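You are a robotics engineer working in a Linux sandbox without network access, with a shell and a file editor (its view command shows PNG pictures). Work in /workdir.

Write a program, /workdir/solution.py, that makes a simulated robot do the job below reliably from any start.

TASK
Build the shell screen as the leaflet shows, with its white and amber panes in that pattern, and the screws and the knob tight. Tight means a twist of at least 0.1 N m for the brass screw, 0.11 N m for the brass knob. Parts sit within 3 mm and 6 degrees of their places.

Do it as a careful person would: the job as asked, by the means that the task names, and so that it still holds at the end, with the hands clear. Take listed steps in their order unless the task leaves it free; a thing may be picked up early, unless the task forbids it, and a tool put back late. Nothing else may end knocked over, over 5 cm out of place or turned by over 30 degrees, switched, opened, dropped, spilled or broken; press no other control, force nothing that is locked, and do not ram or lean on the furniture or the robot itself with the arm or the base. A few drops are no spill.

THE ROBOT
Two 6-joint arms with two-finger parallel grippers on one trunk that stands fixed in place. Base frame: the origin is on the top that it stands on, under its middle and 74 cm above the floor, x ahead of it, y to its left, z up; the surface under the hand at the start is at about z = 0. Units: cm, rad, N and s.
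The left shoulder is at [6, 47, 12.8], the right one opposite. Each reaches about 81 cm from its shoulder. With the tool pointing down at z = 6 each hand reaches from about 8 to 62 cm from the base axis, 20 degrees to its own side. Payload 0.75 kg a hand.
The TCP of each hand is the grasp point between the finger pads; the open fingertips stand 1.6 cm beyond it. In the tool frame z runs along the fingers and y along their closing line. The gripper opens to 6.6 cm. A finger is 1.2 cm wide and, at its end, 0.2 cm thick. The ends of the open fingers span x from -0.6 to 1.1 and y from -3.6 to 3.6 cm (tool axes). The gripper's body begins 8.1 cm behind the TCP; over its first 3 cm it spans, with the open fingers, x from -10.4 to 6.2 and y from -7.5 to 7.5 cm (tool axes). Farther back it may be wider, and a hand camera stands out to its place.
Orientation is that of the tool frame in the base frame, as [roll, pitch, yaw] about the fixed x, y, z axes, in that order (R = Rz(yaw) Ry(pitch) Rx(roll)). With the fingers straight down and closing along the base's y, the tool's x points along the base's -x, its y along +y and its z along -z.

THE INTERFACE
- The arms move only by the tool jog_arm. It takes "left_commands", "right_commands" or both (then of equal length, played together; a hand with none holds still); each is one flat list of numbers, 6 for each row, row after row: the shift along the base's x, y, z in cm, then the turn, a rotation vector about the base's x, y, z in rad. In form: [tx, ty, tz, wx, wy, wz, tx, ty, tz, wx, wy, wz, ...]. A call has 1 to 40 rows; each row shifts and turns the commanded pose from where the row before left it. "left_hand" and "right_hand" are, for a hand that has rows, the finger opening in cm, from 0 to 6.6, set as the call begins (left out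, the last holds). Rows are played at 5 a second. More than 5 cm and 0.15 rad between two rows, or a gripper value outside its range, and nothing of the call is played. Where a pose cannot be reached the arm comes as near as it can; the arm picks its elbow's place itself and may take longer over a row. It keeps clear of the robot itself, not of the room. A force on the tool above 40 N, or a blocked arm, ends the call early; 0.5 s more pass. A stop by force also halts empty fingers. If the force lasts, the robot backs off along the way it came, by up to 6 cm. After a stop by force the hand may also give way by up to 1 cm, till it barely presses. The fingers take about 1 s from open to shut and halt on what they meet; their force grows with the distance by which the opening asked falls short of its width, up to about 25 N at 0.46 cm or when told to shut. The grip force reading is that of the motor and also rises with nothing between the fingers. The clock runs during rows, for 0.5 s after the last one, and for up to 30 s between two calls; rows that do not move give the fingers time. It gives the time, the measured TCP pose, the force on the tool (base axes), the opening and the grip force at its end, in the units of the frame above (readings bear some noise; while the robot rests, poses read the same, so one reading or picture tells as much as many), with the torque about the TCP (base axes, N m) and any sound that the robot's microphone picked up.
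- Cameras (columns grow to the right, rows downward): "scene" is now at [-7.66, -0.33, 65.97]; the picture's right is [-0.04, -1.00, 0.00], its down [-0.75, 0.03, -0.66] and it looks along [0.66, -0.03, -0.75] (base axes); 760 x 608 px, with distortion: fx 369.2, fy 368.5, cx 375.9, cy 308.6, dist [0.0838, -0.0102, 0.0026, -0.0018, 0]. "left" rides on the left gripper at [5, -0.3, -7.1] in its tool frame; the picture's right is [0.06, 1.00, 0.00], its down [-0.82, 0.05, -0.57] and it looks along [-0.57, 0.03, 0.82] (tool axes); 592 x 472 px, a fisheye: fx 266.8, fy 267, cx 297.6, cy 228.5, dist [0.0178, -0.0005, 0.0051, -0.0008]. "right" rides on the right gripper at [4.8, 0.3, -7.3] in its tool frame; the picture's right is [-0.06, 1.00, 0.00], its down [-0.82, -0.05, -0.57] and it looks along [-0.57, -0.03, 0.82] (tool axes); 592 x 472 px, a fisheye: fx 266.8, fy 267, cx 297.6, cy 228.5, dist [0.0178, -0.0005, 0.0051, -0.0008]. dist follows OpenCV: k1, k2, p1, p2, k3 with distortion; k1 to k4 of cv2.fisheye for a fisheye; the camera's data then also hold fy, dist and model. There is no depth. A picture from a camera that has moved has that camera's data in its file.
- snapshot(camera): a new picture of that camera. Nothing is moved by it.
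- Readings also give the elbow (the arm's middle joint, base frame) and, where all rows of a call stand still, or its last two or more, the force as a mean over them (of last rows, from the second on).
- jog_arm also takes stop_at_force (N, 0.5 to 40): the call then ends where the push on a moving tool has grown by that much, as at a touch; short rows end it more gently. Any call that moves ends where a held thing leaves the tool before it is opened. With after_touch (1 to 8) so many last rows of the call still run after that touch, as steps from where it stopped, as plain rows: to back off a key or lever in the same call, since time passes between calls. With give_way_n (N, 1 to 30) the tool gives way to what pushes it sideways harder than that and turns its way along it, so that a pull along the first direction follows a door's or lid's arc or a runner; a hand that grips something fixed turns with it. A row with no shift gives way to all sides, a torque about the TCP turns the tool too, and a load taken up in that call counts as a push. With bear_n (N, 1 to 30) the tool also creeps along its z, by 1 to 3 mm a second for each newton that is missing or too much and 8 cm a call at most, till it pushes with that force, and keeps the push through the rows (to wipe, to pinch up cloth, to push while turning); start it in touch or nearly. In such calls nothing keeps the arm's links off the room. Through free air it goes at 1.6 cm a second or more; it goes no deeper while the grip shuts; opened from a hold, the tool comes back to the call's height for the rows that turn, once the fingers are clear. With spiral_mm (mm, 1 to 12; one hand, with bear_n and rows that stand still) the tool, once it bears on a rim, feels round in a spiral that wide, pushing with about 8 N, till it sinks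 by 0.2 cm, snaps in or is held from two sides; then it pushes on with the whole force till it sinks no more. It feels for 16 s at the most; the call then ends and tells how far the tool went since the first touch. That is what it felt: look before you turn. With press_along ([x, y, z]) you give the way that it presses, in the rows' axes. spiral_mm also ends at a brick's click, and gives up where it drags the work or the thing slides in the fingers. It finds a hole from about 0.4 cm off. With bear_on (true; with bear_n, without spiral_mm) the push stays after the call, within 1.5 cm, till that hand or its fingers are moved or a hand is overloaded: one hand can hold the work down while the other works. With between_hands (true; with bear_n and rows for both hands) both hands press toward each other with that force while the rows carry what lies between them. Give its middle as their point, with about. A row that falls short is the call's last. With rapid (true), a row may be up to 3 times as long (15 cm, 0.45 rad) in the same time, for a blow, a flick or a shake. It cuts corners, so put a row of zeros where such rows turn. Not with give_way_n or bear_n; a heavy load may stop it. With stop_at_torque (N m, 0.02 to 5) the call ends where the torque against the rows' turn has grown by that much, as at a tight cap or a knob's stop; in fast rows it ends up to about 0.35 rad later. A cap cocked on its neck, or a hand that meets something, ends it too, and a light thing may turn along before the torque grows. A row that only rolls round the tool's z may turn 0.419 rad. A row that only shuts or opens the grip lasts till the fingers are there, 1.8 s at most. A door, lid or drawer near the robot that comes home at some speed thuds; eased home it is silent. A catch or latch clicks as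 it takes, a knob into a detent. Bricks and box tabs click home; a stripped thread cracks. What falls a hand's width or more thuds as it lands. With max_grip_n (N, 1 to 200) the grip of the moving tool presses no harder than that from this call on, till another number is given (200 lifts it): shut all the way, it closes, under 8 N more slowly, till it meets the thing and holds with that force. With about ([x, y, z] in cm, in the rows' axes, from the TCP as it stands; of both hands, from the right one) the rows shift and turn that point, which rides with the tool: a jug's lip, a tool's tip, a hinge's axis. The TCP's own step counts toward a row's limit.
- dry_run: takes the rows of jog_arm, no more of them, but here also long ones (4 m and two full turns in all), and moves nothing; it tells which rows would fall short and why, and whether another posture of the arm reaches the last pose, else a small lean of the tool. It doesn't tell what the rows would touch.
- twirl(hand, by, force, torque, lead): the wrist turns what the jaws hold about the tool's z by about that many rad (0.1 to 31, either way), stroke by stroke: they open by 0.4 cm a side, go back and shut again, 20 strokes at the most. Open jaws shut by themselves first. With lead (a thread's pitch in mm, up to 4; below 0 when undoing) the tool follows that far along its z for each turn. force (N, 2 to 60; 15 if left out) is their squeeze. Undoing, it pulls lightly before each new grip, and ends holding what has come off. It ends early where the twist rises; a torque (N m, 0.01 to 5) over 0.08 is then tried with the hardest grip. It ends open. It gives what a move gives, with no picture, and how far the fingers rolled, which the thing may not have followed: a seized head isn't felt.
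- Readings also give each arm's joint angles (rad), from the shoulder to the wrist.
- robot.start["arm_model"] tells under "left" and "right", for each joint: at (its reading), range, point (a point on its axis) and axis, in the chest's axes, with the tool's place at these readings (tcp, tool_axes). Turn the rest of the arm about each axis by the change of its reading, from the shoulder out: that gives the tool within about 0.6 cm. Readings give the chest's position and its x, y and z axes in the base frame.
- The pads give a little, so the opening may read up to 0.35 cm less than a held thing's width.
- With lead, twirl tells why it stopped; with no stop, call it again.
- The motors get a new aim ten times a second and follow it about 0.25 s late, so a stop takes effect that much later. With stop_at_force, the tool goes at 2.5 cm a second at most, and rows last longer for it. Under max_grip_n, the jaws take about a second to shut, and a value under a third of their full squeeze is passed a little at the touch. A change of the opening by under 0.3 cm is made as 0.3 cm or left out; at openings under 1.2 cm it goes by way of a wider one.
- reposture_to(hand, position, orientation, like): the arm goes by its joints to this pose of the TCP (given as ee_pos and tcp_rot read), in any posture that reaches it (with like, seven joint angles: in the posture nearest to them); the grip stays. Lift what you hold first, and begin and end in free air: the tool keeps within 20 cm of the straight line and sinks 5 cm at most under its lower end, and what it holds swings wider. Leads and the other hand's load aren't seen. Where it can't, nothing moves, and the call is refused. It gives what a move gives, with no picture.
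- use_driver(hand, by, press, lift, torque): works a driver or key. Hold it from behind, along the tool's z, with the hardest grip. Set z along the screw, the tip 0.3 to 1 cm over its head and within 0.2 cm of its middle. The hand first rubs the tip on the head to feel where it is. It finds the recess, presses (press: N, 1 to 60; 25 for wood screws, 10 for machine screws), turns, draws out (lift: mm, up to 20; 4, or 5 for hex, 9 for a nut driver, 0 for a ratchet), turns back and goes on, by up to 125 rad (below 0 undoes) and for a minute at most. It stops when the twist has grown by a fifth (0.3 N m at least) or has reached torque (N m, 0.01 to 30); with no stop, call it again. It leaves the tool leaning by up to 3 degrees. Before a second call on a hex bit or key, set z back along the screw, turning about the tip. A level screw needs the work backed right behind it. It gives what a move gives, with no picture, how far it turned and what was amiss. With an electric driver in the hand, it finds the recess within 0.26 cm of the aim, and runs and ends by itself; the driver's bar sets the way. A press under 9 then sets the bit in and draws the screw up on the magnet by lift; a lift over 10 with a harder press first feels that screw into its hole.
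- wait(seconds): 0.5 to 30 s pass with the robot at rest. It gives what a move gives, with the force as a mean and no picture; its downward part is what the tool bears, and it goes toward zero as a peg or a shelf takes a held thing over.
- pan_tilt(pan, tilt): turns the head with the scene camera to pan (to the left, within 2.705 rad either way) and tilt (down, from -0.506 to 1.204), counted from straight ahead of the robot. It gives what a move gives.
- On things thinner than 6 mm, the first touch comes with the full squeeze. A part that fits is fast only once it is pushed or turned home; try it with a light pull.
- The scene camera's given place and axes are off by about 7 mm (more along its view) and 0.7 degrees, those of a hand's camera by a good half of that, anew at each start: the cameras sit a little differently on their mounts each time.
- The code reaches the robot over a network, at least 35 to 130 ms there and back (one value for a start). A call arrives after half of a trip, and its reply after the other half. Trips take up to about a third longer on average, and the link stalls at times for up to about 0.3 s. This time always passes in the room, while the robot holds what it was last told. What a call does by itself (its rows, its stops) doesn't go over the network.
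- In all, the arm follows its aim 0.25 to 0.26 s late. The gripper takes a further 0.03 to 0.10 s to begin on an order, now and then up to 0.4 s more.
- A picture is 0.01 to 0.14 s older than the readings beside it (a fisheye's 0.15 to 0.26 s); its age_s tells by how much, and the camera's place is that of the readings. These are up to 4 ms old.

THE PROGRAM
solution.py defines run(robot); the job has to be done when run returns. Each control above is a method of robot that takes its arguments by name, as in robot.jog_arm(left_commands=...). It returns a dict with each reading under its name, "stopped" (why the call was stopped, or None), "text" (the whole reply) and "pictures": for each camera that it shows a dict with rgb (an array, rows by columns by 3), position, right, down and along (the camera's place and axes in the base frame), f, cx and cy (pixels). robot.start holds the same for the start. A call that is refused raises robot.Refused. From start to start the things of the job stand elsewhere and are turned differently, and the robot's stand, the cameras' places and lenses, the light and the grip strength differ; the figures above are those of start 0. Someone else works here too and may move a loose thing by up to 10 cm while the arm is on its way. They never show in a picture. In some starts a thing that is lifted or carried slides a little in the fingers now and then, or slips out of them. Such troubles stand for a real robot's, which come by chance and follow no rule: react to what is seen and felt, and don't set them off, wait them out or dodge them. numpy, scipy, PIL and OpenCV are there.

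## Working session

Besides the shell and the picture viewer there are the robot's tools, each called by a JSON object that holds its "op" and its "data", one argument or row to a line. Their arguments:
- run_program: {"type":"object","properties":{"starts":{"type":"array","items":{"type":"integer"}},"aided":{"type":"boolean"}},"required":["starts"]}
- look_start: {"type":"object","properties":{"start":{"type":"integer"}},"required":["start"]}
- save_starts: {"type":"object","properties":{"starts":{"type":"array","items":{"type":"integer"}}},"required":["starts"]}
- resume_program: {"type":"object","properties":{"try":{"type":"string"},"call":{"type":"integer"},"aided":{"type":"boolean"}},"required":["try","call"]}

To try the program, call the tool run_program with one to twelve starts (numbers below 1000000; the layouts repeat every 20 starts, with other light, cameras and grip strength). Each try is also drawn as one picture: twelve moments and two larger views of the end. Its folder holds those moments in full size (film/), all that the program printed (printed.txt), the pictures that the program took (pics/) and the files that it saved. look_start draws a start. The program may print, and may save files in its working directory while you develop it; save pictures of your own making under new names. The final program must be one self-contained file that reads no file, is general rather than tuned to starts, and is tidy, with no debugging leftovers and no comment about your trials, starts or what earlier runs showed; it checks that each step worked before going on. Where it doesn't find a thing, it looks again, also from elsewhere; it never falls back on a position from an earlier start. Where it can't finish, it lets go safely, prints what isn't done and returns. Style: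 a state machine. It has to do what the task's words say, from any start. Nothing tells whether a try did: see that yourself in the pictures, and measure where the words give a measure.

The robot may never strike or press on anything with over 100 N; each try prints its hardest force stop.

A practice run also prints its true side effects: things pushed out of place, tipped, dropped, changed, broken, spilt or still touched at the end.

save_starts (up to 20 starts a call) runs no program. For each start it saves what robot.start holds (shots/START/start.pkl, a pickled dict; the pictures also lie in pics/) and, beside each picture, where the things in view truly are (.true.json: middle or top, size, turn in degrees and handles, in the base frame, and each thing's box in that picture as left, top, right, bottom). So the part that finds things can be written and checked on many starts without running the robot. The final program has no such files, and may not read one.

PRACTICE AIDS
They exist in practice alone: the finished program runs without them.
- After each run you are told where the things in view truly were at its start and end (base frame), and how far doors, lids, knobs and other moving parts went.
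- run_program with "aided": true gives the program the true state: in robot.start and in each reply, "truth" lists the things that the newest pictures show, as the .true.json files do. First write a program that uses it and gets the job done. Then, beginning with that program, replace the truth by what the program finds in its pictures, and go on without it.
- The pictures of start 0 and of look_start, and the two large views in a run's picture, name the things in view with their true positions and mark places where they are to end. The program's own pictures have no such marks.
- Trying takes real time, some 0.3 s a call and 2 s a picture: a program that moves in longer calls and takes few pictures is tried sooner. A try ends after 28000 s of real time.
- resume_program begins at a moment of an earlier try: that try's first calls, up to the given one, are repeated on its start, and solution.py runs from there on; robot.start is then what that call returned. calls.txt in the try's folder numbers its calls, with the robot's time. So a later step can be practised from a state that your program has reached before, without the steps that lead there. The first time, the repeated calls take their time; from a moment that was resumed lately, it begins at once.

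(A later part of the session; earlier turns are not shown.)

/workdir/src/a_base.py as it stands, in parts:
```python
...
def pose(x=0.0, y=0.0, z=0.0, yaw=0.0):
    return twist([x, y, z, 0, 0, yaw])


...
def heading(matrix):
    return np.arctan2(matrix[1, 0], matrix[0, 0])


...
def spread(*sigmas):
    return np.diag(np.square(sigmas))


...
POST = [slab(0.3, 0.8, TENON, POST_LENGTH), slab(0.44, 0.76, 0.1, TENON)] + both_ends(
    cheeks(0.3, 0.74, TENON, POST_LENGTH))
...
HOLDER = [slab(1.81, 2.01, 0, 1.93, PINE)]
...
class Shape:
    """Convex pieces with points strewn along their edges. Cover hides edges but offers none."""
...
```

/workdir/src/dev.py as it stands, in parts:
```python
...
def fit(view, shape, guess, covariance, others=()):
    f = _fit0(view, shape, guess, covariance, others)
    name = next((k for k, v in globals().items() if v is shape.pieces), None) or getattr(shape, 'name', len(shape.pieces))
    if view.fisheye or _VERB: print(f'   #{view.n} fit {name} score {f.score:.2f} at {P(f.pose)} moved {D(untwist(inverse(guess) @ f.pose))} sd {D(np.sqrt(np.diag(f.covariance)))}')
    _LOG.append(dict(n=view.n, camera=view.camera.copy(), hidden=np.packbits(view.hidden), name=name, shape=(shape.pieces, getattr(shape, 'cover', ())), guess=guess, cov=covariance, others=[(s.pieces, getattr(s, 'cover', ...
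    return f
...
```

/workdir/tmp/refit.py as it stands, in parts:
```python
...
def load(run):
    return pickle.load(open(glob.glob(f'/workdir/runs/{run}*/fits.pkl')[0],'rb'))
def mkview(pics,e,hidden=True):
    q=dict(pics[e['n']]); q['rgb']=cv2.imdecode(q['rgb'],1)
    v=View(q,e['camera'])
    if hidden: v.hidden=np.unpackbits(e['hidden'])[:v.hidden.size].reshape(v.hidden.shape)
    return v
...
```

View /workdir/tmp/a.png

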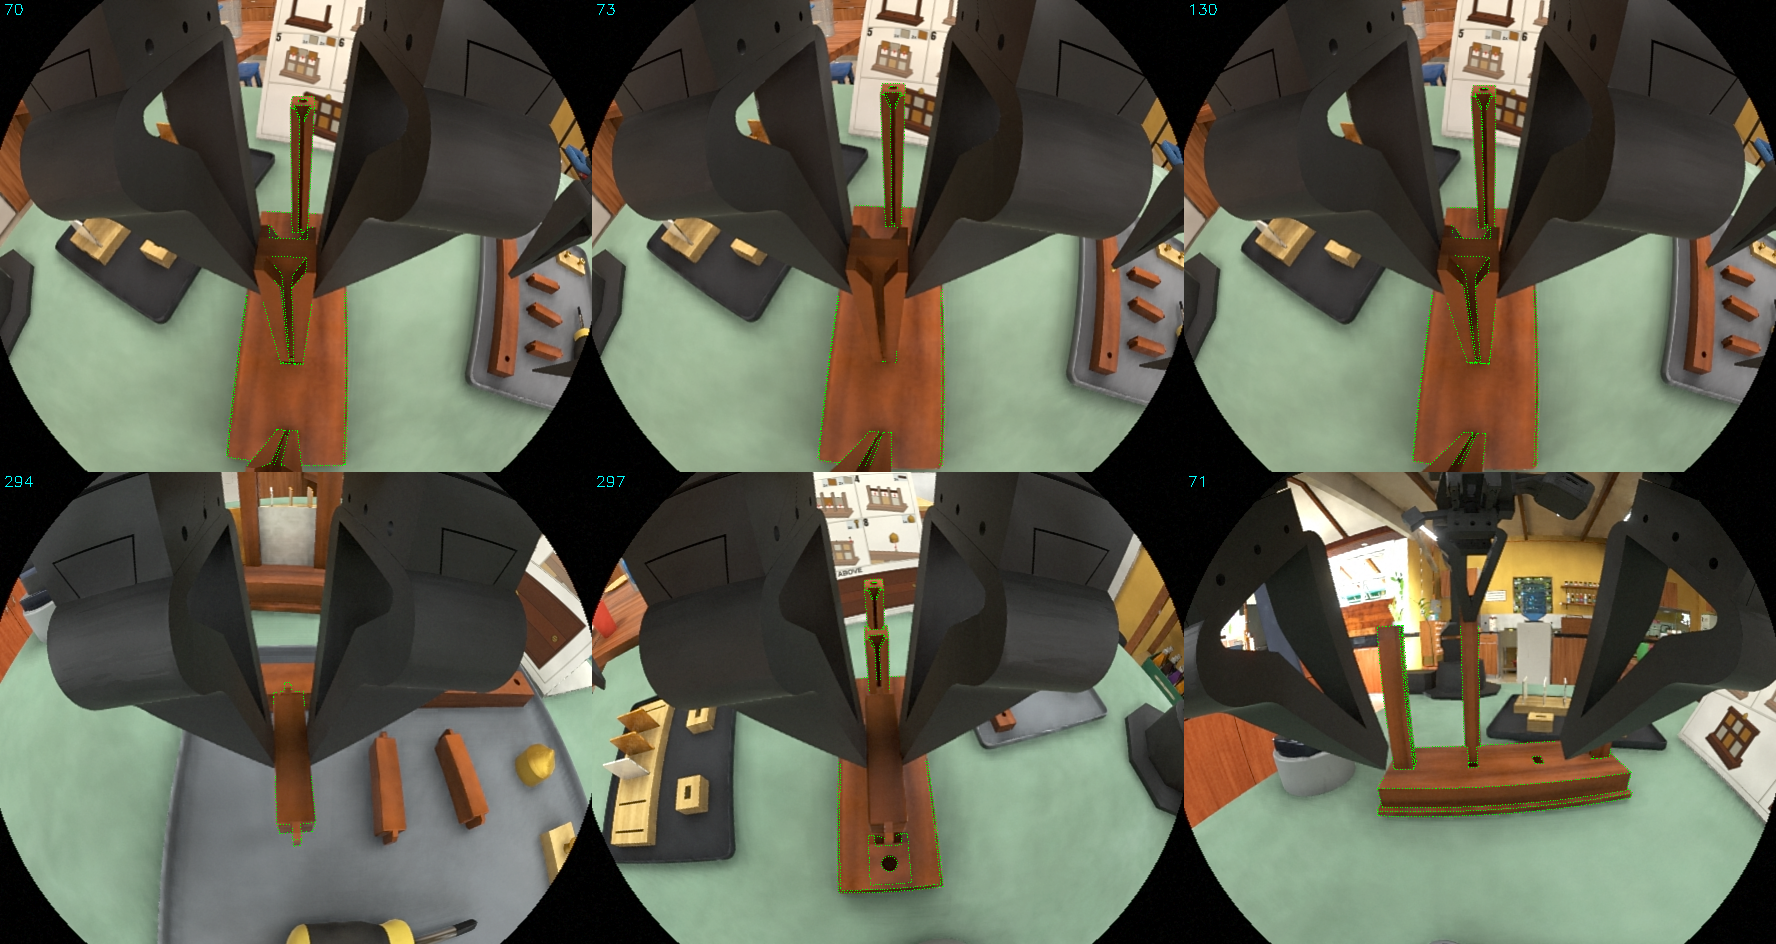

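```bash
cd /workdir; sed -n 190,300p runs/033_start1/printed.txt | cut -c1-170; for s in 2 4 6; do echo; grep -A12 "FIND step [01] " runs/033_start$s/printed.txt | cut -c1-170; done
```

```text
== #136 t=268 PARK step 1 post frame (22.93,3.09,-0.00|0.0,-0.0,15.0)
== #136 t=268 FIND step 1 post frame (22.93,3.09,-0.00|0.0,-0.0,15.0)
   #138 left -> (38.45,19.17,21.20|-0.1,-0.0,-72.1) err [-0.03 0.09 0.51|-0.3 -1.1 -0.0] F [-2.9, 2.4, -2.0] w 4.64 
   #139 fit HOLDER score 0.18 at (38.78,19.49,0.42|-0.0,0.0,17.6) moved [0.51 -0.16 0.00|0.0 0.0 -0.1] sd [0.05 0.10 0.19|0.3 0.3 1.1]
   #139 fit 6 score 0.43 at (38.38,19.71,0.68|-0.4,0.1,106.3) moved [0.19 -0.14 0.19|-0.5 0.1 -1.6] sd [0.11 0.07 0.15|0.3 0.4 1.5]
   #140 left -> (38.61,19.50,21.19|0.1,0.0,17.7) err [0.05 -0.08 -0.30|-0.7 0.1 -0.2] F [4.3, -4.6, 2.1] w 4.64 
   #141 fit HOLDER score 0.18 at (38.29,19.62,0.42|-0.0,0.0,17.6) moved [0.08 0.12 0.00|-0.0 0.0 -0.1] sd [0.08 0.05 0.19|0.3 0.3 1.1]
   #141 fit 6 score 0.37 at (38.19,19.33,0.48|0.0,-0.2,11.2) moved [-0.10 -0.06 -0.01|-0.1 -0.2 -6.6] sd [0.13 0.09 0.17|0.3 0.5 1.8]
   #142 left -> (20.00,30.00,26.00|0.0,-5.7,-0.0) err [0.06 -0.05 -0.15|-0.2 0.1 0.2] F [3.3, -1.4, -0.1] w 6.59 
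   #143 fit HOLDER score 0.90 at (26.48,20.10,0.43|-0.0,0.0,85.7) moved [0.08 0.28 0.03|-0.0 0.0 -0.3] sd [0.04 0.05 0.09|0.5 0.6 1.0]
   #143 fit 6 score 0.23 at (26.44,19.91,0.51|-0.0,-0.1,85.7) moved [-0.19 0.02 0.00|-0.0 -0.1 -0.0] sd [0.08 0.08 0.05|0.6 0.5 2.2]
   #143 fit 6 score 0.16 at (26.29,19.86,0.51|-0.1,0.1,175.9) moved [0.16 0.25 -0.00|-0.1 0.0 0.1] sd [0.17 0.12 0.05|0.5 0.6 2.2]
   #143 fit HOLDER score 0.34 at (38.37,19.80,0.41|0.0,0.0,58.4) moved [-0.11 -0.21 0.01|0.0 0.0 0.4] sd [0.19 0.12 0.10|0.6 0.6 3.1]
   #143 fit 6 score 0.59 at (38.47,19.34,0.51|0.6,0.0,58.4) moved [-0.33 -0.33 0.03|0.6 -0.0 -0.0] sd [0.07 0.14 0.05|0.5 0.3 2.1]
   #143 fit 6 score 0.65 at (38.29,19.39,0.49|-0.1,-0.2,149.4) moved [-0.15 0.38 0.01|-0.1 -0.2 0.9] sd [0.15 0.07 0.05|0.3 0.5 2.2]
   #143 fit HOLDER score 0.61 at (23.47,29.34,0.39|-0.2,-0.0,85.9) moved [0.03 0.79 -0.01|-0.2 -0.0 -0.1] sd [0.04 0.04 0.10|0.6 0.6 1.1]
   #143 fit 6 score 0.17 at (23.35,29.39,0.46|-0.4,0.1,85.7) moved [0.04 0.12 -0.00|-0.3 0.1 -0.2] sd [0.11 0.13 0.05|0.5 0.4 2.1]
   #143 fit 6 score 0.16 at (23.36,29.23,0.46|-0.2,0.4,176.0) moved [0.10 0.11 -0.00|-0.2 0.2 0.1] sd [0.14 0.10 0.05|0.4 0.5 2.1]
   #143 fit HOLDER score 0.60 at (32.48,32.94,0.40|-0.0,0.0,-91.4) moved [0.31 -0.05 -0.00|-0.0 0.0 -5.4] sd [0.06 0.07 0.10|0.6 0.6 1.8]
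   #143 fit 6 score 0.25 at (32.56,32.33,0.48|-0.1,1.0,-90.7) moved [0.61 0.10 0.00|-0.1 0.9 0.8] sd [0.09 0.18 0.05|0.5 0.4 2.1]
   #143 fit 6 score 0.22 at (32.52,32.30,0.47|1.0,0.0,-0.6) moved [0.06 -0.64 -0.00|1.0 0.0 0.8] sd [0.15 0.09 0.05|0.4 0.5 2.2]
   #143 fit HOLDER score 0.91 at (26.44,20.12,0.48|0.1,0.0,85.1) moved [0.17 -2.19 0.08|0.1 0.0 3.1] sd [0.04 0.05 0.09|0.5 0.6 1.0]
   #143 fit 6 score 0.15 at (26.38,20.01,0.56|0.1,-0.0,85.0) moved [-0.11 0.05 0.00|-0.0 -0.0 -0.1] sd [0.13 0.17 0.05|0.6 0.5 2.2]
   #143 fit 6 score 0.19 at (26.25,19.87,0.56|-0.1,-0.0,175.2) moved [0.17 0.26 0.00|-0.1 0.1 0.1] sd [0.17 0.12 0.05|0.5 0.6 2.2]
   #144 left -> (38.63,19.17,21.19|0.1,0.2,-30.6) err [-0.01 0.07 0.46|-0.5 -0.8 0.0] F [-4.5, 3.4, -2.1] w 4.61 
   #145 fit HOLDER score 0.20 at (38.03,19.85,0.40|0.0,0.0,58.6) moved [-0.14 0.32 -0.01|-0.0 -0.0 0.1] sd [0.05 0.08 0.19|0.3 0.3 1.0]
   #145 fit 6 score 0.45 at (38.34,19.45,0.54|0.1,-0.0,158.4) moved [-0.01 -0.07 0.05|0.2 0.2 9.0] sd [0.08 0.06 0.14|0.2 0.3 2.1]
   #146 left -> (38.43,18.96,21.21|-0.6,-0.0,-121.6) err [0.07 0.00 -0.27|0.3 -0.9 -0.1] F [0.3, 0.9, -2.4] w 4.61 
   #147 fit HOLDER score 0.25 at (38.68,19.94,0.37|0.0,0.0,58.4) moved [0.29 -0.19 -0.03|0.0 0.0 -0.0] sd [0.07 0.06 0.19|0.3 0.3 1.0]
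   #147 fit 6 score 0.50 at (38.46,19.59,0.71|0.8,-0.2,71.9) moved [0.21 0.14 0.20|0.2 -0.1 13.4] sd [0.08 0.06 0.14|0.2 0.3 1.3]
   #148 left -> (28.00,38.00,26.00|0.0,-5.7,0.0) err [-0.00 0.05 -0.06|-0.3 0.2 -0.0] F [3.5, -0.6, 3.3] w 6.59 
   #149 fit HOLDER score 0.96 at (26.52,20.04,0.41|-0.0,0.1,85.9) moved [0.29 -0.00 0.01|-0.0 0.1 -0.1] sd [0.06 0.05 0.10|0.6 0.5 1.1]
   #149 fit 6 score 0.15 at (26.44,20.01,0.49|-0.0,0.1,86.1) moved [-0.03 0.08 0.00|-0.0 -0.0 0.2] sd [0.19 0.08 0.05|0.5 0.6 2.2]
   #149 fit 6 score 0.23 at (26.39,20.01,0.49|0.1,0.1,176.1) moved [0.12 0.03 -0.00|-0.0 0.0 0.2] sd [0.07 0.18 0.05|0.6 0.5 2.2]
   #149 fit HOLDER score 0.25 at (38.54,18.99,0.43|-0.0,0.1,-33.1) moved [0.59 0.08 0.03|-0.0 0.1 0.9] sd [0.12 0.08 0.10|0.6 0.6 2.7]
   #149 fit 6 score 0.57 at (38.59,19.01,0.51|-0.0,0.1,-32.3) moved [0.03 0.05 0.00|-0.0 0.0 0.8] sd [0.19 0.08 0.05|0.5 0.6 2.1]
   #149 fit 6 score 0.66 at (38.55,18.98,0.51|0.1,0.1,56.5) moved [0.00 -0.02 0.00|0.0 0.0 -0.4] sd [0.08 0.19 0.05|0.6 0.5 2.2]
   #149 fit HOLDER score 0.62 at (23.47,29.42,0.40|-0.0,0.1,86.2) moved [0.12 0.79 0.00|-0.0 0.1 0.2] sd [0.04 0.04 0.10|0.6 0.6 1.0]
   #149 fit 6 score 0.09 at (23.57,29.54,0.48|0.2,0.3,86.4) moved [0.12 -0.09 -0.00|0.2 0.3 0.2] sd [0.15 0.11 0.05|0.4 0.5 2.2]
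   #149 fit 6 score 0.03 at (23.57,29.66,0.47|0.6,-0.1,176.3) moved [-0.09 -0.24 -0.01|0.5 -0.1 0.1] sd [0.12 0.15 0.05|0.5 0.5 2.2]
   #149 fit HOLDER score 0.51 at (23.78,33.47,0.40|-0.1,-0.0,86.0) moved [0.17 0.74 0.00|-0.1 -0.0 0.0] sd [0.07 0.04 0.10|0.6 0.6 1.4]
   #149 fit 6 score 0.13 at (23.80,33.56,0.48|-0.0,0.1,86.0) moved [0.09 -0.02 -0.00|0.1 0.1 0.0] sd [0.12 0.12 0.05|0.5 0.4 2.1]
   #149 fit 6 score 0.15 at (23.74,33.58,0.48|0.3,0.1,176.1) moved [0.05 -0.10 -0.00|0.3 0.0 0.1] sd [0.12 0.11 0.05|0.4 0.4 2.1]
   #149 fit HOLDER score 0.17 at (43.61,32.11,0.40|0.0,0.0,-65.9) moved [0.75 -0.49 0.00|0.0 0.0 0.1] sd [0.11 0.12 0.10|0.6 0.6 2.6]
   #149 fit 6 score 0.13 at (43.57,31.96,0.48|0.1,0.1,-65.8) moved [0.12 -0.10 -0.00|0.1 0.1 0.1] sd [0.13 0.16 0.05|0.5 0.5 2.1]
   #149 fit 6 score 0.13 at (43.57,31.96,0.48|0.1,-0.1,24.1) moved [-0.10 -0.13 0.00|0.1 -0.0 0.0] sd [0.16 0.13 0.05|0.5 0.5 2.2]
   #150 left -> (38.38,18.69,21.21|-0.1,-0.1,-123.5) err [-0.00 -0.01 0.01|-0.2 -0.6 0.1] F [-2.1, 2.4, -3.3] w 4.61 
   #151 fit HOLDER score 0.17 at (38.06,18.72,0.43|-0.0,0.1,-33.2) moved [-0.25 -0.49 -0.00|0.0 -0.0 -0.1] sd [0.06 0.10 0.19|0.3 0.3 1.0]
   #151 fit 6 score 0.47 at (38.50,19.59,0.60|0.6,0.4,66.6) moved [0.48 0.39 0.09|0.4 0.4 10.1] sd [0.08 0.07 0.15|0.3 0.3 1.5]
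   #152 left -> (38.90,18.82,21.21|-0.0,0.1,-32.3) err [0.04 0.01 -0.17|-0.2 -0.0 -0.1] F [0.7, -0.4, -1.0] w 4.61 
   #153 fit HOLDER score 0.17 at (38.09,19.73,0.39|-0.0,0.0,-32.9) moved [-0.78 0.38 -0.04|-0.0 -0.0 0.2] sd [0.09 0.06 0.19|0.3 0.3 1.1]
   #153 fit 6 score 0.45 at (38.48,19.25,0.53|-0.1,-0.1,-29.5) moved [-0.22 0.14 0.02|-0.1 -0.2 2.9] sd [0.12 0.06 0.16|0.2 0.5 2.6]
   #154 left -> (26.00,20.00,26.00|-0.0,-5.7,0.0) err [-0.10 0.01 0.03|-0.4 0.1 0.1] F [1.4, -1.4, 0.4] w 6.59 
   #155 fit HOLDER score 0.82 at (26.48,20.26,0.41|-0.2,0.0,85.7) moved [0.01 0.02 0.01|-0.2 0.0 -0.3] sd [0.03 0.04 0.09|0.6 0.6 0.8]
   #155 fit 6 score 0.11 at (26.44,19.92,0.49|-0.1,-0.4,86.2) moved [-0.34 0.02 -0.00|0.0 -0.4 0.5] sd [0.08 0.10 0.05|0.5 0.5 2.2]
   #155 fit 6 score 0.13 at (26.39,19.90,0.49|-0.4,0.2,176.3) moved [0.07 0.37 -0.00|-0.4 -0.0 0.6] sd [0.09 0.08 0.05|0.4 0.5 2.2]
   #155 fit HOLDER score 0.93 at (38.50,19.39,0.43|0.0,-0.0,86.1) moved [-0.10 -0.26 0.03|0.0 -0.0 0.1] sd [0.03 0.06 0.10|0.5 0.6 1.0]
   #155 fit 6 score 0.95 at (38.52,19.41,0.52|0.1,-0.1,86.5) moved [0.02 -0.02 0.01|0.1 -0.1 0.4] sd [0.05 0.13 0.05|0.4 0.2 1.4]
   #155 fit 6 score 0.69 at (38.51,19.40,0.51|-0.3,0.0,176.3) moved [-0.01 -0.01 -0.00|-0.3 0.0 0.1] sd [0.12 0.05 0.05|0.2 0.4 1.8]
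   #155 fit HOLDER score 0.19 at (42.32,26.82,0.37|0.0,-0.0,53.6) moved [-0.40 0.24 -0.03|0.0 -0.0 -0.4] sd [0.12 0.10 0.10|0.6 0.6 2.3]
   #155 fit 6 score 0.06 at (42.30,26.88,0.45|-0.0,0.0,53.5) moved [0.04 0.06 0.00|-0.0 0.0 -0.1] sd [0.17 0.13 0.05|0.5 0.5 2.2]
   #155 fit 6 score 0.06 at (42.29,26.91,0.45|0.0,0.0,143.5) moved [0.08 -0.05 0.00|0.0 0.1 -0.1] sd [0.14 0.17 0.05|0.5 0.5 2.2]
   #155 fit HOLDER score 0.63 at (23.44,29.43,0.39|-0.1,-0.2,85.2) moved [-0.19 0.53 -0.01|-0.1 -0.2 7.2] sd [0.04 0.04 0.10|0.6 0.5 1.1]
   #155 fit 6 score 0.10 at (23.42,29.47,0.47|-0.1,-0.1,85.1) moved [0.04 0.03 0.00|-0.0 0.1 -0.0] sd [0.14 0.11 0.05|0.5 0.5 2.2]
   #155 fit 6 score 0.15 at (23.45,29.20,0.46|-0.7,0.1,175.2) moved [-0.03 0.22 -0.01|-0.5 0.0 -0.0] sd [0.11 0.13 0.05|0.5 0.5 2.1]
   #155 fit HOLDER score 0.54 at (26.06,33.40,0.41|0.1,0.0,86.0) moved [-0.26 -1.33 0.01|0.1 0.0 -0.0] sd [0.07 0.05 0.10|0.6 0.6 1.5]
   #155 fit 6 score 0.07 at (26.06,33.41,0.49|0.1,0.0,85.9) moved [0.01 0.00 0.00|0.0 0.0 -0.0] sd [0.17 0.10 0.05|0.5 0.5 2.2]
   #155 fit 6 score 0.06 at (26.09,33.38,0.49|-0.0,-0.1,176.0) moved [-0.03 0.01 -0.00|-0.0 -0.1 0.0] sd [0.11 0.17 0.05|0.5 0.5 2.2]
   #156 left -> (38.54,19.03,21.22|-0.1,0.1,-93.5) err [0.07 -0.06 0.16|-0.3 -0.5 0.0] F [0.7, -0.3, 0.0] w 4.61 
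   #157 fit HOLDER score 0.79 at (38.57,19.45,0.49|0.0,0.0,85.8) moved [0.07 -0.06 0.06|-0.0 0.0 -0.3] sd [0.05 0.02 0.15|0.3 0.3 0.7]
   #157 fit 6 score 0.91 at (38.58,19.51,0.60|-0.1,-0.0,85.9) moved [0.03 0.01 0.01|-0.2 0.0 -0.3] sd [0.05 0.04 0.04|0.2 0.2 0.8]
== #157 t=320 GRASP step 1 post frame (22.93,3.09,-0.00|0.0,-0.0,15.0)
   #158 left -> (38.56,19.16,18.30|0.0,-0.0,-94.1) err [0.03 -0.05 0.01|0.0 -0.4 -0.1] F [0.9, -1.7, 0.7] w 3.6 
   #159 fit HOLDER score 0.61 at (38.55,19.40,0.56|0.0,0.1,85.8) moved [-0.06 0.02 0.07|-0.0 0.1 -0.1] sd [0.03 0.02 0.13|0.3 0.3 0.6]
   #159 fit 6 score 0.96 at (38.55,19.46,0.68|-0.0,0.1,85.9) moved [0.01 0.01 0.02|-0.0 0.0 0.1] sd [0.09 0.03 0.03|0.1 0.3 0.5]
   #160 left -> (38.53,19.11,16.18|0.0,-0.0,-94.1) err [0.05 -0.04 0.01|0.1 -0.1 -0.0] F [4.3, -4.4, 2.1] w 3.6 
   #161 left -> (38.53,19.11,15.38|0.0,-0.0,-94.1) err [-0.02 -0.00 -0.03|0.0 0.0 -0.1] F [0.9, -0.5, -0.4] w 3.6 
   #162 grip (0,) w 1.51 force 33.4
   #163 left -> (38.51,19.10,19.37|0.0,-0.1,-94.0) err [-0.05 0.05 -0.05|0.2 0.0 -0.1] F [2.7, -2.0, 0.5] w 1.51 
   #164 fit POST score 0.86 at (38.55,19.50,4.67|0.2,-0.2,-94.1) moved [-0.07 0.03 0.02|0.1 -0.1 0.0] sd [0.04 0.02 0.05|0.1 0.2 0.4]
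   #164 find_held held (-0.41,0.03,-14.65|0.1,-0.2,0.0) 
== #164 t=331 CARRY step 1 post frame (22.93,3.09,-0.00|0.0,-0.0,15.0)
   #165 right -> (30.32,-11.49,12.99|-0.0,-37.3,105.0) err [-0.09 -0.01 0.09|-0.1 -0.3 0.3] F [-3.0, -1.0, -2.4] w 6.59 
   #166 left -> (24.56,11.80,19.16|-0.1,0.2,15.0) err [-0.06 -0.13 -0.12|-0.8 -0.1 0.1] F [-1.6, 0.4, -1.8] w 1.51 
   #167 left -> (26.62,4.08,19.16|-0.1,0.2,15.0) err [-0.10 0.08 -0.11|-0.2 0.1 -0.1] F [-1.6, 4.4, -2.7] w 1.51 
   #168 fit 18 score 0.91 at (22.96,3.09,-0.00|0.0,-0.0,15.1) moved [0.03 -0.01 0.00|0.0 -0.0 0.1] sd [0.02 0.01 0.02|0.0 0.1 0.0]
   #168 fit POST score 0.75 at (25.87,3.91,4.39|-0.3,0.8,14.9) moved [-0.17 -0.02 -0.01|-0.1 0.7 -0.0] sd [0.03 0.02 0.05|0.1 0.2 0.4]
   #168 find_held held (-0.58,0.01,-14.67|0.0,0.5,0.0) 
   #169 fit 18 score 0.89 at (22.94,3.04,-0.03|0.0,0.0,15.0) moved [-0.02 -0.04 -0.03|-0.0 0.0 -0.0] sd [0.01 0.02 0.01|0.1 0.1 0.1]
   #169 fit POST score 0.89 at (25.97,3.93,4.35|-0.2,0.6,15.0) moved [0.14 0.00 -0.04|0.0 -0.2 0.2] sd [0.02 0.04 0.06|0.2 0.2 0.5]
   #169 sight_both foot -0.19 0.04 1.44 rot [-0.27  0.58  0.02] held [ 0.44  0.01 14.71] 
== #169 t=342 INSERT step 1 post frame (22.92,3.06,-0.00|0.0,-0.0,15.0)
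   #170 left -> (26.52,4.02,18.12|-0.0,-0.3,14.8) err [0.03 -0.08 -0.01|-0.3 -0.1 -0.0] F [3.6, -6.7, 3.0] w 1.51 
   #173 fit 18 score 0.90 at (22.94,3.10,0.02|0.0,-0.0,15.0) moved [0.03 0.02 0.02|0.0 -0.0 0.0] sd [0.02 0.01 0.02|0.0 0.1 0.0]
   #173 fit POST score 0.76 at (26.23,3.83,3.43|-0.3,-0.4,15.0) moved [0.03 0.02 0.05|0.1 -0.4 -0.0] sd [0.03 0.03 0.05|0.1 0.2 0.4]
   #173 find_held held (-0.41,0.03,-14.67|0.1,-0.1,0.2) 
   #174 fit 18 score 0.89 at (22.92,3.07,-0.00|0.0,0.0,15.0) moved [-0.01 -0.00 0.00|0.0 0.0 -0.0] sd [0.01 0.02 0.01|0.1 0.1 0.1]
   #174 fit POST score 0.87 at (26.26,3.83,3.41|-0.3,-0.5,15.0) moved [0.05 -0.00 -0.03|-0.0 -0.1 0.1] sd [0.02 0.04 0.06|0.2 0.2 0.5]
   #174 sight_both foot 0.06 -0.13 0.50 rot [-0.28 -0.47  0.  ] held [ 0.36  0.03 14.69] 
   #174 aim [0 0] calls 5 foot 0.06 -0.13 0.50 rot [-0.28 -0.47  0.  ] held [ 0.36  0.03 14.69] 
   #175 dip 1.20 (26.56,3.86,16.94|0.9,0.0,14.8) F [-1.7, 2.8, -3.3]
   #176 fit 18 score 0.92 at (22.91,3.04,0.01|0.0,-0.0,15.0) moved [-0.02 -0.03 0.01|-0.0 -0.0 0.0] sd [0.03 0.01 0.02|0.0 0.1 0.1]
   #176 fit POST score 0.75 at (26.02,3.91,2.30|0.6,0.1,14.9) moved [-0.13 -0.11 0.03|-0.5 0.4 -0.1] sd [0.05 0.03 0.05|0.1 0.2 0.4]
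   #176 find_held held (-0.49,-0.08,-14.67|-0.4,0.2,0.2) 
   #177 fit 18 score 0.89 at (22.91,3.06,-0.00|0.0,0.0,15.0) moved [0.00 0.00 -0.00|0.0 0.0 -0.0] sd [0.01 0.02 0.01|0.1 0.1 0.1]
   #177 fit POST score 0.90 at (26.10,3.94,2.29|0.7,-0.0,15.0) moved [0.08 0.00 -0.00|0.0 -0.1 0.1] sd [0.03 0.04 0.08|0.2 0.2 0.5]
   #177 sight_both foot -0.07 0.03 -0.62 rot [ 0.64 -0.03 -0.01] held [ 0.41 -0.08 14.67] 
   #178 left -> (26.56,4.02,15.17|0.4,-0.0,14.7) err [-0.05 0.02 0.61|-0.7 -0.4 0.1] F [-1.1, 2.7, 0.1] w 1.51 T
   #179 grip (3.1,) w 3.13 force 0.0
   #180 left -> (26.52,4.04,21.00|-0.4,-0.2,14.8) err [-0.04 0.06 0.01|0.0 -0.0 -0.0] F [-0.4, 2.3, -1.2] w 3.13 
== #180 t=358 CHECK step 1 post frame (22.91,3.06,-0.00|0.0,-0.0,15.0)

== #50 t=112 FIND step 0 post frame (23.15,2.94,0.00|0.0,0.0,16.6)
   #52 left -> (26.37,23.33,21.18|0.5,-0.2,-133.5) err [0.09 -0.05 0.08|-0.3 -0.6 -0.2] F [1.0, -1.5, -0.5] w 4.59 
   #53 fit HOLDER score 0.21 at (26.31,23.23,0.40|0.0,0.0,46.0) moved [-0.27 0.46 0.00|-0.0 -0.0 0.0] sd [0.07 0.06 0.19|0.3 0.3 1.0]
   #53 fit 6 score 0.49 at (26.99,23.95,0.42|-0.2,0.8,48.5) moved [0.59 0.10 -0.05|0.3 0.5 2.1] sd [0.08 0.06 0.15|0.2 0.3 1.8]
   #54 left -> (26.92,23.43,21.19|-0.4,-0.4,-43.1) err [0.06 -0.01 0.11|-0.3 -0.1 0.2] F [1.7, -2.9, 2.4] w 4.59 
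   #55 fit HOLDER score 0.16 at (27.45,23.11,0.40|0.0,0.0,45.9) moved [0.44 -0.45 0.00|-0.0 0.0 -0.1] sd [0.06 0.08 0.19|0.3 0.3 1.0]
   #55 fit 6 score 0.38 at (26.35,23.67,0.39|0.4,0.7,134.3) moved [0.33 0.12 -0.09|0.1 0.3 -2.7] sd [0.14 0.10 0.18|0.4 0.5 2.1]
   #56 left -> (38.62,21.31,21.19|0.0,0.0,-76.6) err [-0.04 0.13 0.56|-0.4 -0.8 -0.2] F [1.9, -1.4, 3.8] w 4.59 
   #57 fit HOLDER score 0.15 at (39.07,21.77,0.40|-0.0,0.0,13.1) moved [0.53 -0.05 -0.00|0.0 0.0 -0.1] sd [0.06 0.08 0.19|0.3 0.3 1.0]
   #57 fit 6 score 0.94 at (38.76,21.69,0.58|0.1,-0.0,80.4) moved [-0.02 -0.22 0.10|0.1 0.0 -23.0] sd [0.06 0.04 0.11|0.2 0.2 0.8]
== #57 t=126 GRASP step 0 post frame (23.15,2.94,0.00|0.0,0.0,16.6)
   #58 left -> (38.70,21.35,18.28|0.0,-0.0,-99.6) err [-0.01 -0.06 -0.15|0.3 -0.3 0.1] F [-1.9, 0.9, -2.3] w 3.58 
   #59 fit HOLDER score 0.22 at (38.55,21.66,0.42|0.0,0.0,12.9) moved [-0.00 -0.05 0.01|0.0 -0.0 -0.4] sd [0.05 0.05 0.18|0.3 0.3 1.0]
--
== #123 t=244 FIND step 1 post frame (23.11,2.90,0.01|0.0,0.0,16.5)
   #125 left -> (26.95,23.37,21.18|0.1,0.0,-81.9) err [0.03 -0.04 0.16|-0.2 -0.4 -0.0] F [-0.9, 1.6, -2.1] w 4.63 
   #126 fit HOLDER score 0.20 at (27.12,23.47,0.40|0.0,0.0,7.7) moved [0.11 -0.30 -0.00|0.0 -0.0 -0.2] sd [0.05 0.07 0.19|0.3 0.3 1.0]
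   #126 fit 6 score 0.88 at (26.97,23.69,0.56|-0.2,0.0,80.0) moved [-0.04 -0.03 0.08|-0.1 0.1 -18.1] sd [0.06 0.05 0.11|0.2 0.2 0.8]
== #126 t=249 GRASP step 1 post frame (23.11,2.90,0.01|0.0,0.0,16.5)
   #127 left -> (26.90,23.35,18.26|-0.0,-0.0,-100.0) err [-0.00 -0.07 0.04|-0.1 -0.4 -0.0] F [1.1, -2.2, 1.1] w 3.64 
   #128 fit HOLDER score 0.21 at (27.06,23.58,0.42|0.0,0.0,7.6) moved [0.07 -0.17 0.02|0.0 -0.0 -0.2] sd [0.04 0.05 0.18|0.3 0.3 1.0]
   #128 fit 6 score 0.88 at (26.97,23.74,0.57|-0.0,-0.0,79.9) moved [0.04 0.00 0.01|-0.0 -0.0 -0.1] sd [0.10 0.04 0.08|0.2 0.4 0.7]
   #129 left -> (26.91,23.39,16.07|-0.0,-0.0,-100.1) err [0.07 -0.03 -0.05|0.0 -0.3 0.2] F [-0.8, 0.5, -1.5] w 3.64 
   #130 left -> (26.91,23.39,15.27|-0.0,-0.0,-100.1) err [0.00 0.04 -0.01|-0.2 -0.4 0.1] F [0.9, 0.7, -1.3] w 3.64 
   #131 grip (0,) w 1.54 force 30.4
   #132 left -> (26.90,23.44,19.28|0.3,-0.1,-100.1) err [-0.06 0.06 -0.22|0.4 0.2 -0.1] F [2.4, -2.5, -0.2] w 1.54 
   #133 fit POST score 0.80 at (26.85,23.89,4.39|-0.3,0.1,-100.2) moved [0.15 -0.07 0.02|-0.3 -0.2 -0.1] sd [0.05 0.03 0.06|0.1 0.2 0.5]

== #50 t=121 FIND step 0 post frame (23.21,2.77,-0.00|-0.0,0.0,15.2)
   #52 left -> (29.15,21.07,21.20|-0.3,-0.1,5.7) err [0.13 0.15 0.13|-0.5 -0.0 0.1] F [1.4, 0.8, -1.6] w 4.58 
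   #53 fit HOLDER score 0.32 at (28.25,20.38,0.35|0.0,0.0,6.2) moved [-0.67 -0.36 -0.07|0.0 -0.0 -0.2] sd [0.08 0.04 0.18|0.3 0.3 0.9]
   #53 fit 6 score 0.49 at (28.43,20.38,0.36|0.1,-0.2,-0.3) moved [-0.46 -0.52 -0.14|0.4 -0.1 -6.1] sd [0.12 0.06 0.15|0.2 0.5 1.6]
   #54 left -> (28.67,20.57,21.20|0.3,-0.2,-84.4) err [0.09 -0.17 -0.01|-0.1 -0.3 0.2] F [4.7, -5.7, 4.6] w 4.58 
   #55 fit HOLDER score 0.33 at (28.24,20.35,0.43|0.0,0.0,6.6) moved [-0.69 -0.39 0.01|0.0 -0.0 0.3] sd [0.04 0.05 0.18|0.3 0.3 0.8]
   #55 fit 6 score 0.96 at (28.24,20.44,0.59|-0.1,0.1,88.7) moved [-0.39 0.53 0.10|0.2 -0.0 -6.9] sd [0.05 0.04 0.10|0.2 0.2 0.8]
== #55 t=130 GRASP step 0 post frame (23.21,2.77,-0.00|-0.0,0.0,15.2)
   #56 left -> (28.23,20.09,18.29|0.0,-0.0,-91.3) err [0.06 -0.05 0.07|0.0 -0.2 -0.2] F [2.2, -3.0, 1.7] w 3.58 
   #57 fit HOLDER score 0.25 at (28.52,20.34,0.46|0.0,-0.0,5.5) moved [-0.41 -0.44 0.04|0.0 -0.0 -0.9] sd [0.04 0.05 0.19|0.3 0.3 1.0]
   #57 fit 6 score 0.94 at (28.22,20.45,0.59|-0.0,0.1,88.1) moved [0.01 0.02 0.00|-0.0 0.1 -0.6] sd [0.09 0.03 0.07|0.1 0.4 0.7]
   #58 left -> (28.21,20.10,16.09|0.0,-0.0,-91.9) err [-0.00 -0.01 -0.03|0.1 -0.2 0.1] F [3.6, -2.1, 1.5] w 3.58 
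   #59 left -> (28.21,20.10,15.29|0.0,-0.0,-91.9) err [-0.08 0.03 0.04|0.1 0.0 0.0] F [-0.3, 0.4, -0.1] w 3.58 

== #49 t=112 FIND step 0 post frame (23.22,3.02,-0.00|0.0,0.0,14.3)
   #51 left -> (27.33,20.16,21.19|0.0,-0.1,-74.3) err [0.10 -0.06 0.05|0.1 -0.2 -0.2] F [-1.4, -0.1, -1.0] w 4.58 
   #52 fit HOLDER score 0.29 at (27.57,19.87,0.42|0.0,0.0,16.5) moved [0.12 -0.64 0.01|0.0 -0.0 -0.1] sd [0.04 0.08 0.19|0.3 0.3 1.0]
   #52 fit 6 score 0.87 at (27.40,20.47,0.54|-0.2,0.1,90.4) moved [-0.04 -0.14 0.05|-0.2 0.0 -15.3] sd [0.06 0.05 0.12|0.2 0.2 0.9]
== #52 t=116 GRASP step 0 post frame (23.22,3.02,-0.00|0.0,0.0,14.3)
   #53 left -> (27.40,20.12,18.24|0.0,-0.0,-89.6) err [0.14 0.00 -0.01|0.1 -0.2 0.2] F [3.8, -4.6, 3.0] w 3.58 
   #54 fit HOLDER score 0.24 at (27.41,20.28,0.44|0.0,0.0,16.4) moved [0.09 -0.20 0.03|0.0 0.0 -0.2] sd [0.04 0.07 0.18|0.3 0.3 1.0]
   #54 fit 6 score 0.95 at (27.41,20.49,0.50|-0.2,0.0,89.8) moved [0.02 -0.01 -0.03|-0.2 0.0 -0.6] sd [0.09 0.03 0.06|0.1 0.3 0.6]
   #55 left -> (27.41,20.14,16.00|0.0,-0.0,-90.2) err [0.06 -0.02 0.06|-0.1 -0.2 0.0] F [1.7, -1.4, 1.1] w 3.58 
   #56 left -> (27.41,20.14,15.20|0.0,-0.0,-90.2) err [-0.03 -0.06 0.01|0.1 0.0 -0.1] F [1.5, -1.4, -0.5] w 3.58 
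   #57 grip (0,) w 1.53 force 32.7
   #58 left -> (27.41,20.11,19.22|0.1,0.2,-90.3) err [-0.11 0.12 -0.04|-0.0 0.1 0.1] F [1.3, -0.7, -0.5] w 1.53 
   #59 fit POST score 0.85 at (27.26,20.86,4.42|-0.3,1.0,-90.1) moved [-0.21 -0.12 -0.02|-0.5 0.8 0.1] sd [0.04 0.03 0.05|0.1 0.2 0.4]
```

```bash
cd /workdir; cat > tmp/t1.py <<'E'
exec(open('tmp/refit.py').read())
import time
for run,ns,truth in (('033_start1',(51,137,53,139,141,145),85),('033_start2',(51,124,53,55),81),('033_start4',(51,53),88),('033_start6',(50,52),90)):
    pics,log=load(run)
    for n in ns:
        es=[e for e in log if e['n']==n and e['name']=='HOLDER']
        for e in es[:3]:
            v=mkview(pics,e); out=[]; t=time.time()
            for k in range(8):
                g=e['guess']@pose(yaw=k*np.pi/8)
                h=fit(v,Shape(HOLDER),g,spread(.4,.4,.1,.01,.01,.12))
                p=fit(v,Shape(POST),h.pose@pose(z=.08),spread(.2,.2,.05,.01,.01,.08),[(Shape(HOLDER),h.pose)])
                out.append(f"{np.degrees(heading(h.pose))%180:3.0f}:{h.score:.2f}/{p.score:.2f}")
            print(run[4:],n,'fish' if v.fisheye else 'head',e['guess'][:2,3].round(0),truth,' '.join(out),f'{time.time()-t:.1f}s')
E
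python3 tmp/t1.py
```

```text
start1 51 head [38. 19.] 85  11:0.55/0.69  37:0.32/0.76  77:0.77/0.82  86:0.85/0.85  97:0.61/0.84 126:0.31/0.57 163:0.42/0.77 178:0.67/0.74 0.6s
start1 51 head [26. 20.] 85   8:0.60/0.77  37:0.28/0.54  80:0.79/0.89  86:0.81/0.91  90:0.80/0.93 118:0.21/0.65 166:0.43/0.75 177:0.47/0.69 0.6s
start1 51 head [42. 27.] 85 132:0.36/0.08 153:0.30/0.15 176:0.45/0.20  27:0.42/0.11  44:0.36/0.10  62:0.31/0.10  86:0.48/0.16 116:0.47/0.12 0.5s
start1 137 head [27. 20.] 85  85:0.98/0.19  88:0.98/0.16 123:0.30/0.19 164:0.62/0.25 174:0.51/0.24   7:0.59/0.23  35:0.23/0.18  82:0.99/0.20 0.5s
start1 137 head [38. 19.] 85  10:0.62/0.73  37:0.31/0.77  78:0.84/0.86  86:0.83/0.86  98:0.60/0.83 127:0.29/0.64 162:0.44/0.73 177:0.62/0.76 0.5s
start1 137 head [43. 27.] 85  63:0.21/0.17  84:0.51/0.19 110:0.37/0.11 128:0.35/0.10 148:0.24/0.15 174:0.52/0.20  21:0.36/0.12  39:0.39/0.11 0.5s
start1 53 fish [27. 20.] 85 177:0.51/0.52  26:0.19/0.33  84:0.67/0.90  85:0.70/0.90  86:0.64/0.90  87:0.66/0.91 167:0.36/0.56 176:0.36/0.56 0.5s
start1 139 fish [38. 19.] 85   3:0.24/0.49  40:0.15/0.37  83:0.60/0.91  85:0.65/0.91  86:0.77/0.96 137:0.09/0.32 167:0.37/0.61 175:0.43/0.54 0.5s
start1 141 fish [38. 19.] 85   4:0.42/0.59  34:0.20/0.32  84:0.64/0.94  85:0.65/0.91  86:0.76/0.95  96:0.34/0.91   1:0.37/0.51 176:0.51/0.54 0.5s
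start1 145 fish [38. 20.] 85  86:0.72/0.87  86:0.73/0.82  87:0.74/0.80 134:0.25/0.24 175:0.47/0.48 176:0.52/0.51   7:0.21/0.53  51:0.22/0.52 0.5s
start2 51 head [38. 22.] 81   9:0.43/0.71  33:0.30/0.75  73:0.74/0.87  81:0.83/0.86  93:0.64/0.91 125:0.30/0.46 150:0.42/0.69 175:0.73/0.77 0.5s
start2 51 head [27. 23.] 81  59:0.45/0.82  78:0.82/0.83  82:0.80/0.67 101:0.40/0.79 139:0.35/0.69 165:0.46/0.74 179:0.67/0.72  14:0.42/0.73 0.5s
start2 51 head [44. 29.] 81  56:0.29/0.13  80:0.29/0.12 108:0.39/0.12 127:0.35/0.15 148:0.41/0.09 173:0.51/0.16  19:0.36/0.14  33:0.52/0.17 0.5s
start2 124 head [39. 22.] 81  80:0.96/0.18  86:0.94/0.09 120:0.27/0.13 152:0.47/0.13 168:0.60/0.23   5:0.58/0.19  35:0.40/0.07  73:0.86/0.09 0.5s
start2 124 head [27. 24.] 81   4:0.63/0.74  28:0.28/0.61  73:0.70/0.82  80:0.84/0.81  86:0.71/0.69 119:0.27/0.80 156:0.45/0.70 173:0.69/0.72 0.5s
start2 124 head [44. 29.] 81  59:0.28/0.11  82:0.48/0.11 107:0.37/0.08 127:0.30/0.13 148:0.41/0.14 170:0.52/0.19  18:0.46/0.14  35:0.51/0.19 0.5s
start2 53 fish [27. 23.] 81  79:0.60/0.91  80:0.60/0.92  81:0.71/0.92  83:0.61/0.91 168:0.51/0.41 169:0.52/0.40 171:0.50/0.40   8:0.19/0.55 0.5s
start2 55 fish [27. 23.] 81  79:0.65/0.95  79:0.54/0.93  80:0.51/0.93  82:0.53/0.92 162:0.36/0.56 162:0.42/0.58 163:0.32/0.58 171:0.41/0.57 0.5s
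start4 51 head [40. 20.] 88   8:0.38/0.71  26:0.26/0.48  52:0.45/0.72  80:0.54/0.86  96:0.66/0.76 114:0.29/0.62 144:0.43/0.68 164:0.32/0.70 0.5s
start4 51 head [28. 21.] 88   4:0.40/0.68  24:0.28/0.74  53:0.26/0.78  82:0.48/0.61  99:0.45/0.67 112:0.26/0.70 149:0.34/0.67 167:0.39/0.61 0.5s
start4 51 head [44. 28.] 88  58:0.32/0.14  79:0.36/0.12 104:0.43/0.11 122:0.39/0.14 147:0.20/0.13 173:0.26/0.10  16:0.42/0.10  36:0.32/0.08 0.5s
start4 53 fish [29. 21.] 88 178:0.42/0.40   2:0.43/0.51  88:0.75/0.93  88:0.79/0.95  88:0.76/0.93  89:0.76/0.93 149:0.17/0.27 178:0.49/0.55 0.5s
start6 50 head [39. 20.] 90   9:0.56/0.61  26:0.30/0.74  53:0.25/0.70  86:0.69/0.85  96:0.72/0.86 116:0.33/0.73 149:0.35/0.64 175:0.51/0.68 0.5s
start6 50 head [27. 20.] 90  13:0.60/0.71  36:0.31/0.65  80:0.66/0.80  89:0.82/0.91  95:0.84/0.88 127:0.37/0.59 160:0.45/0.66 178:0.41/0.72 0.5s
start6 50 head [43. 28.] 90  61:0.24/0.09  83:0.33/0.09 108:0.33/0.07 130:0.19/0.08 149:0.28/0.11 178:0.39/0.07  18:0.34/0.05  39:0.26/0.08 0.5s
start6 52 fish [27. 20.] 90   1:0.50/0.46  25:0.19/0.31  88:0.67/0.86  89:0.63/0.90  90:0.61/0.88  91:0.61/0.88 170:0.32/0.52 173:0.36/0.50 0.5s
```

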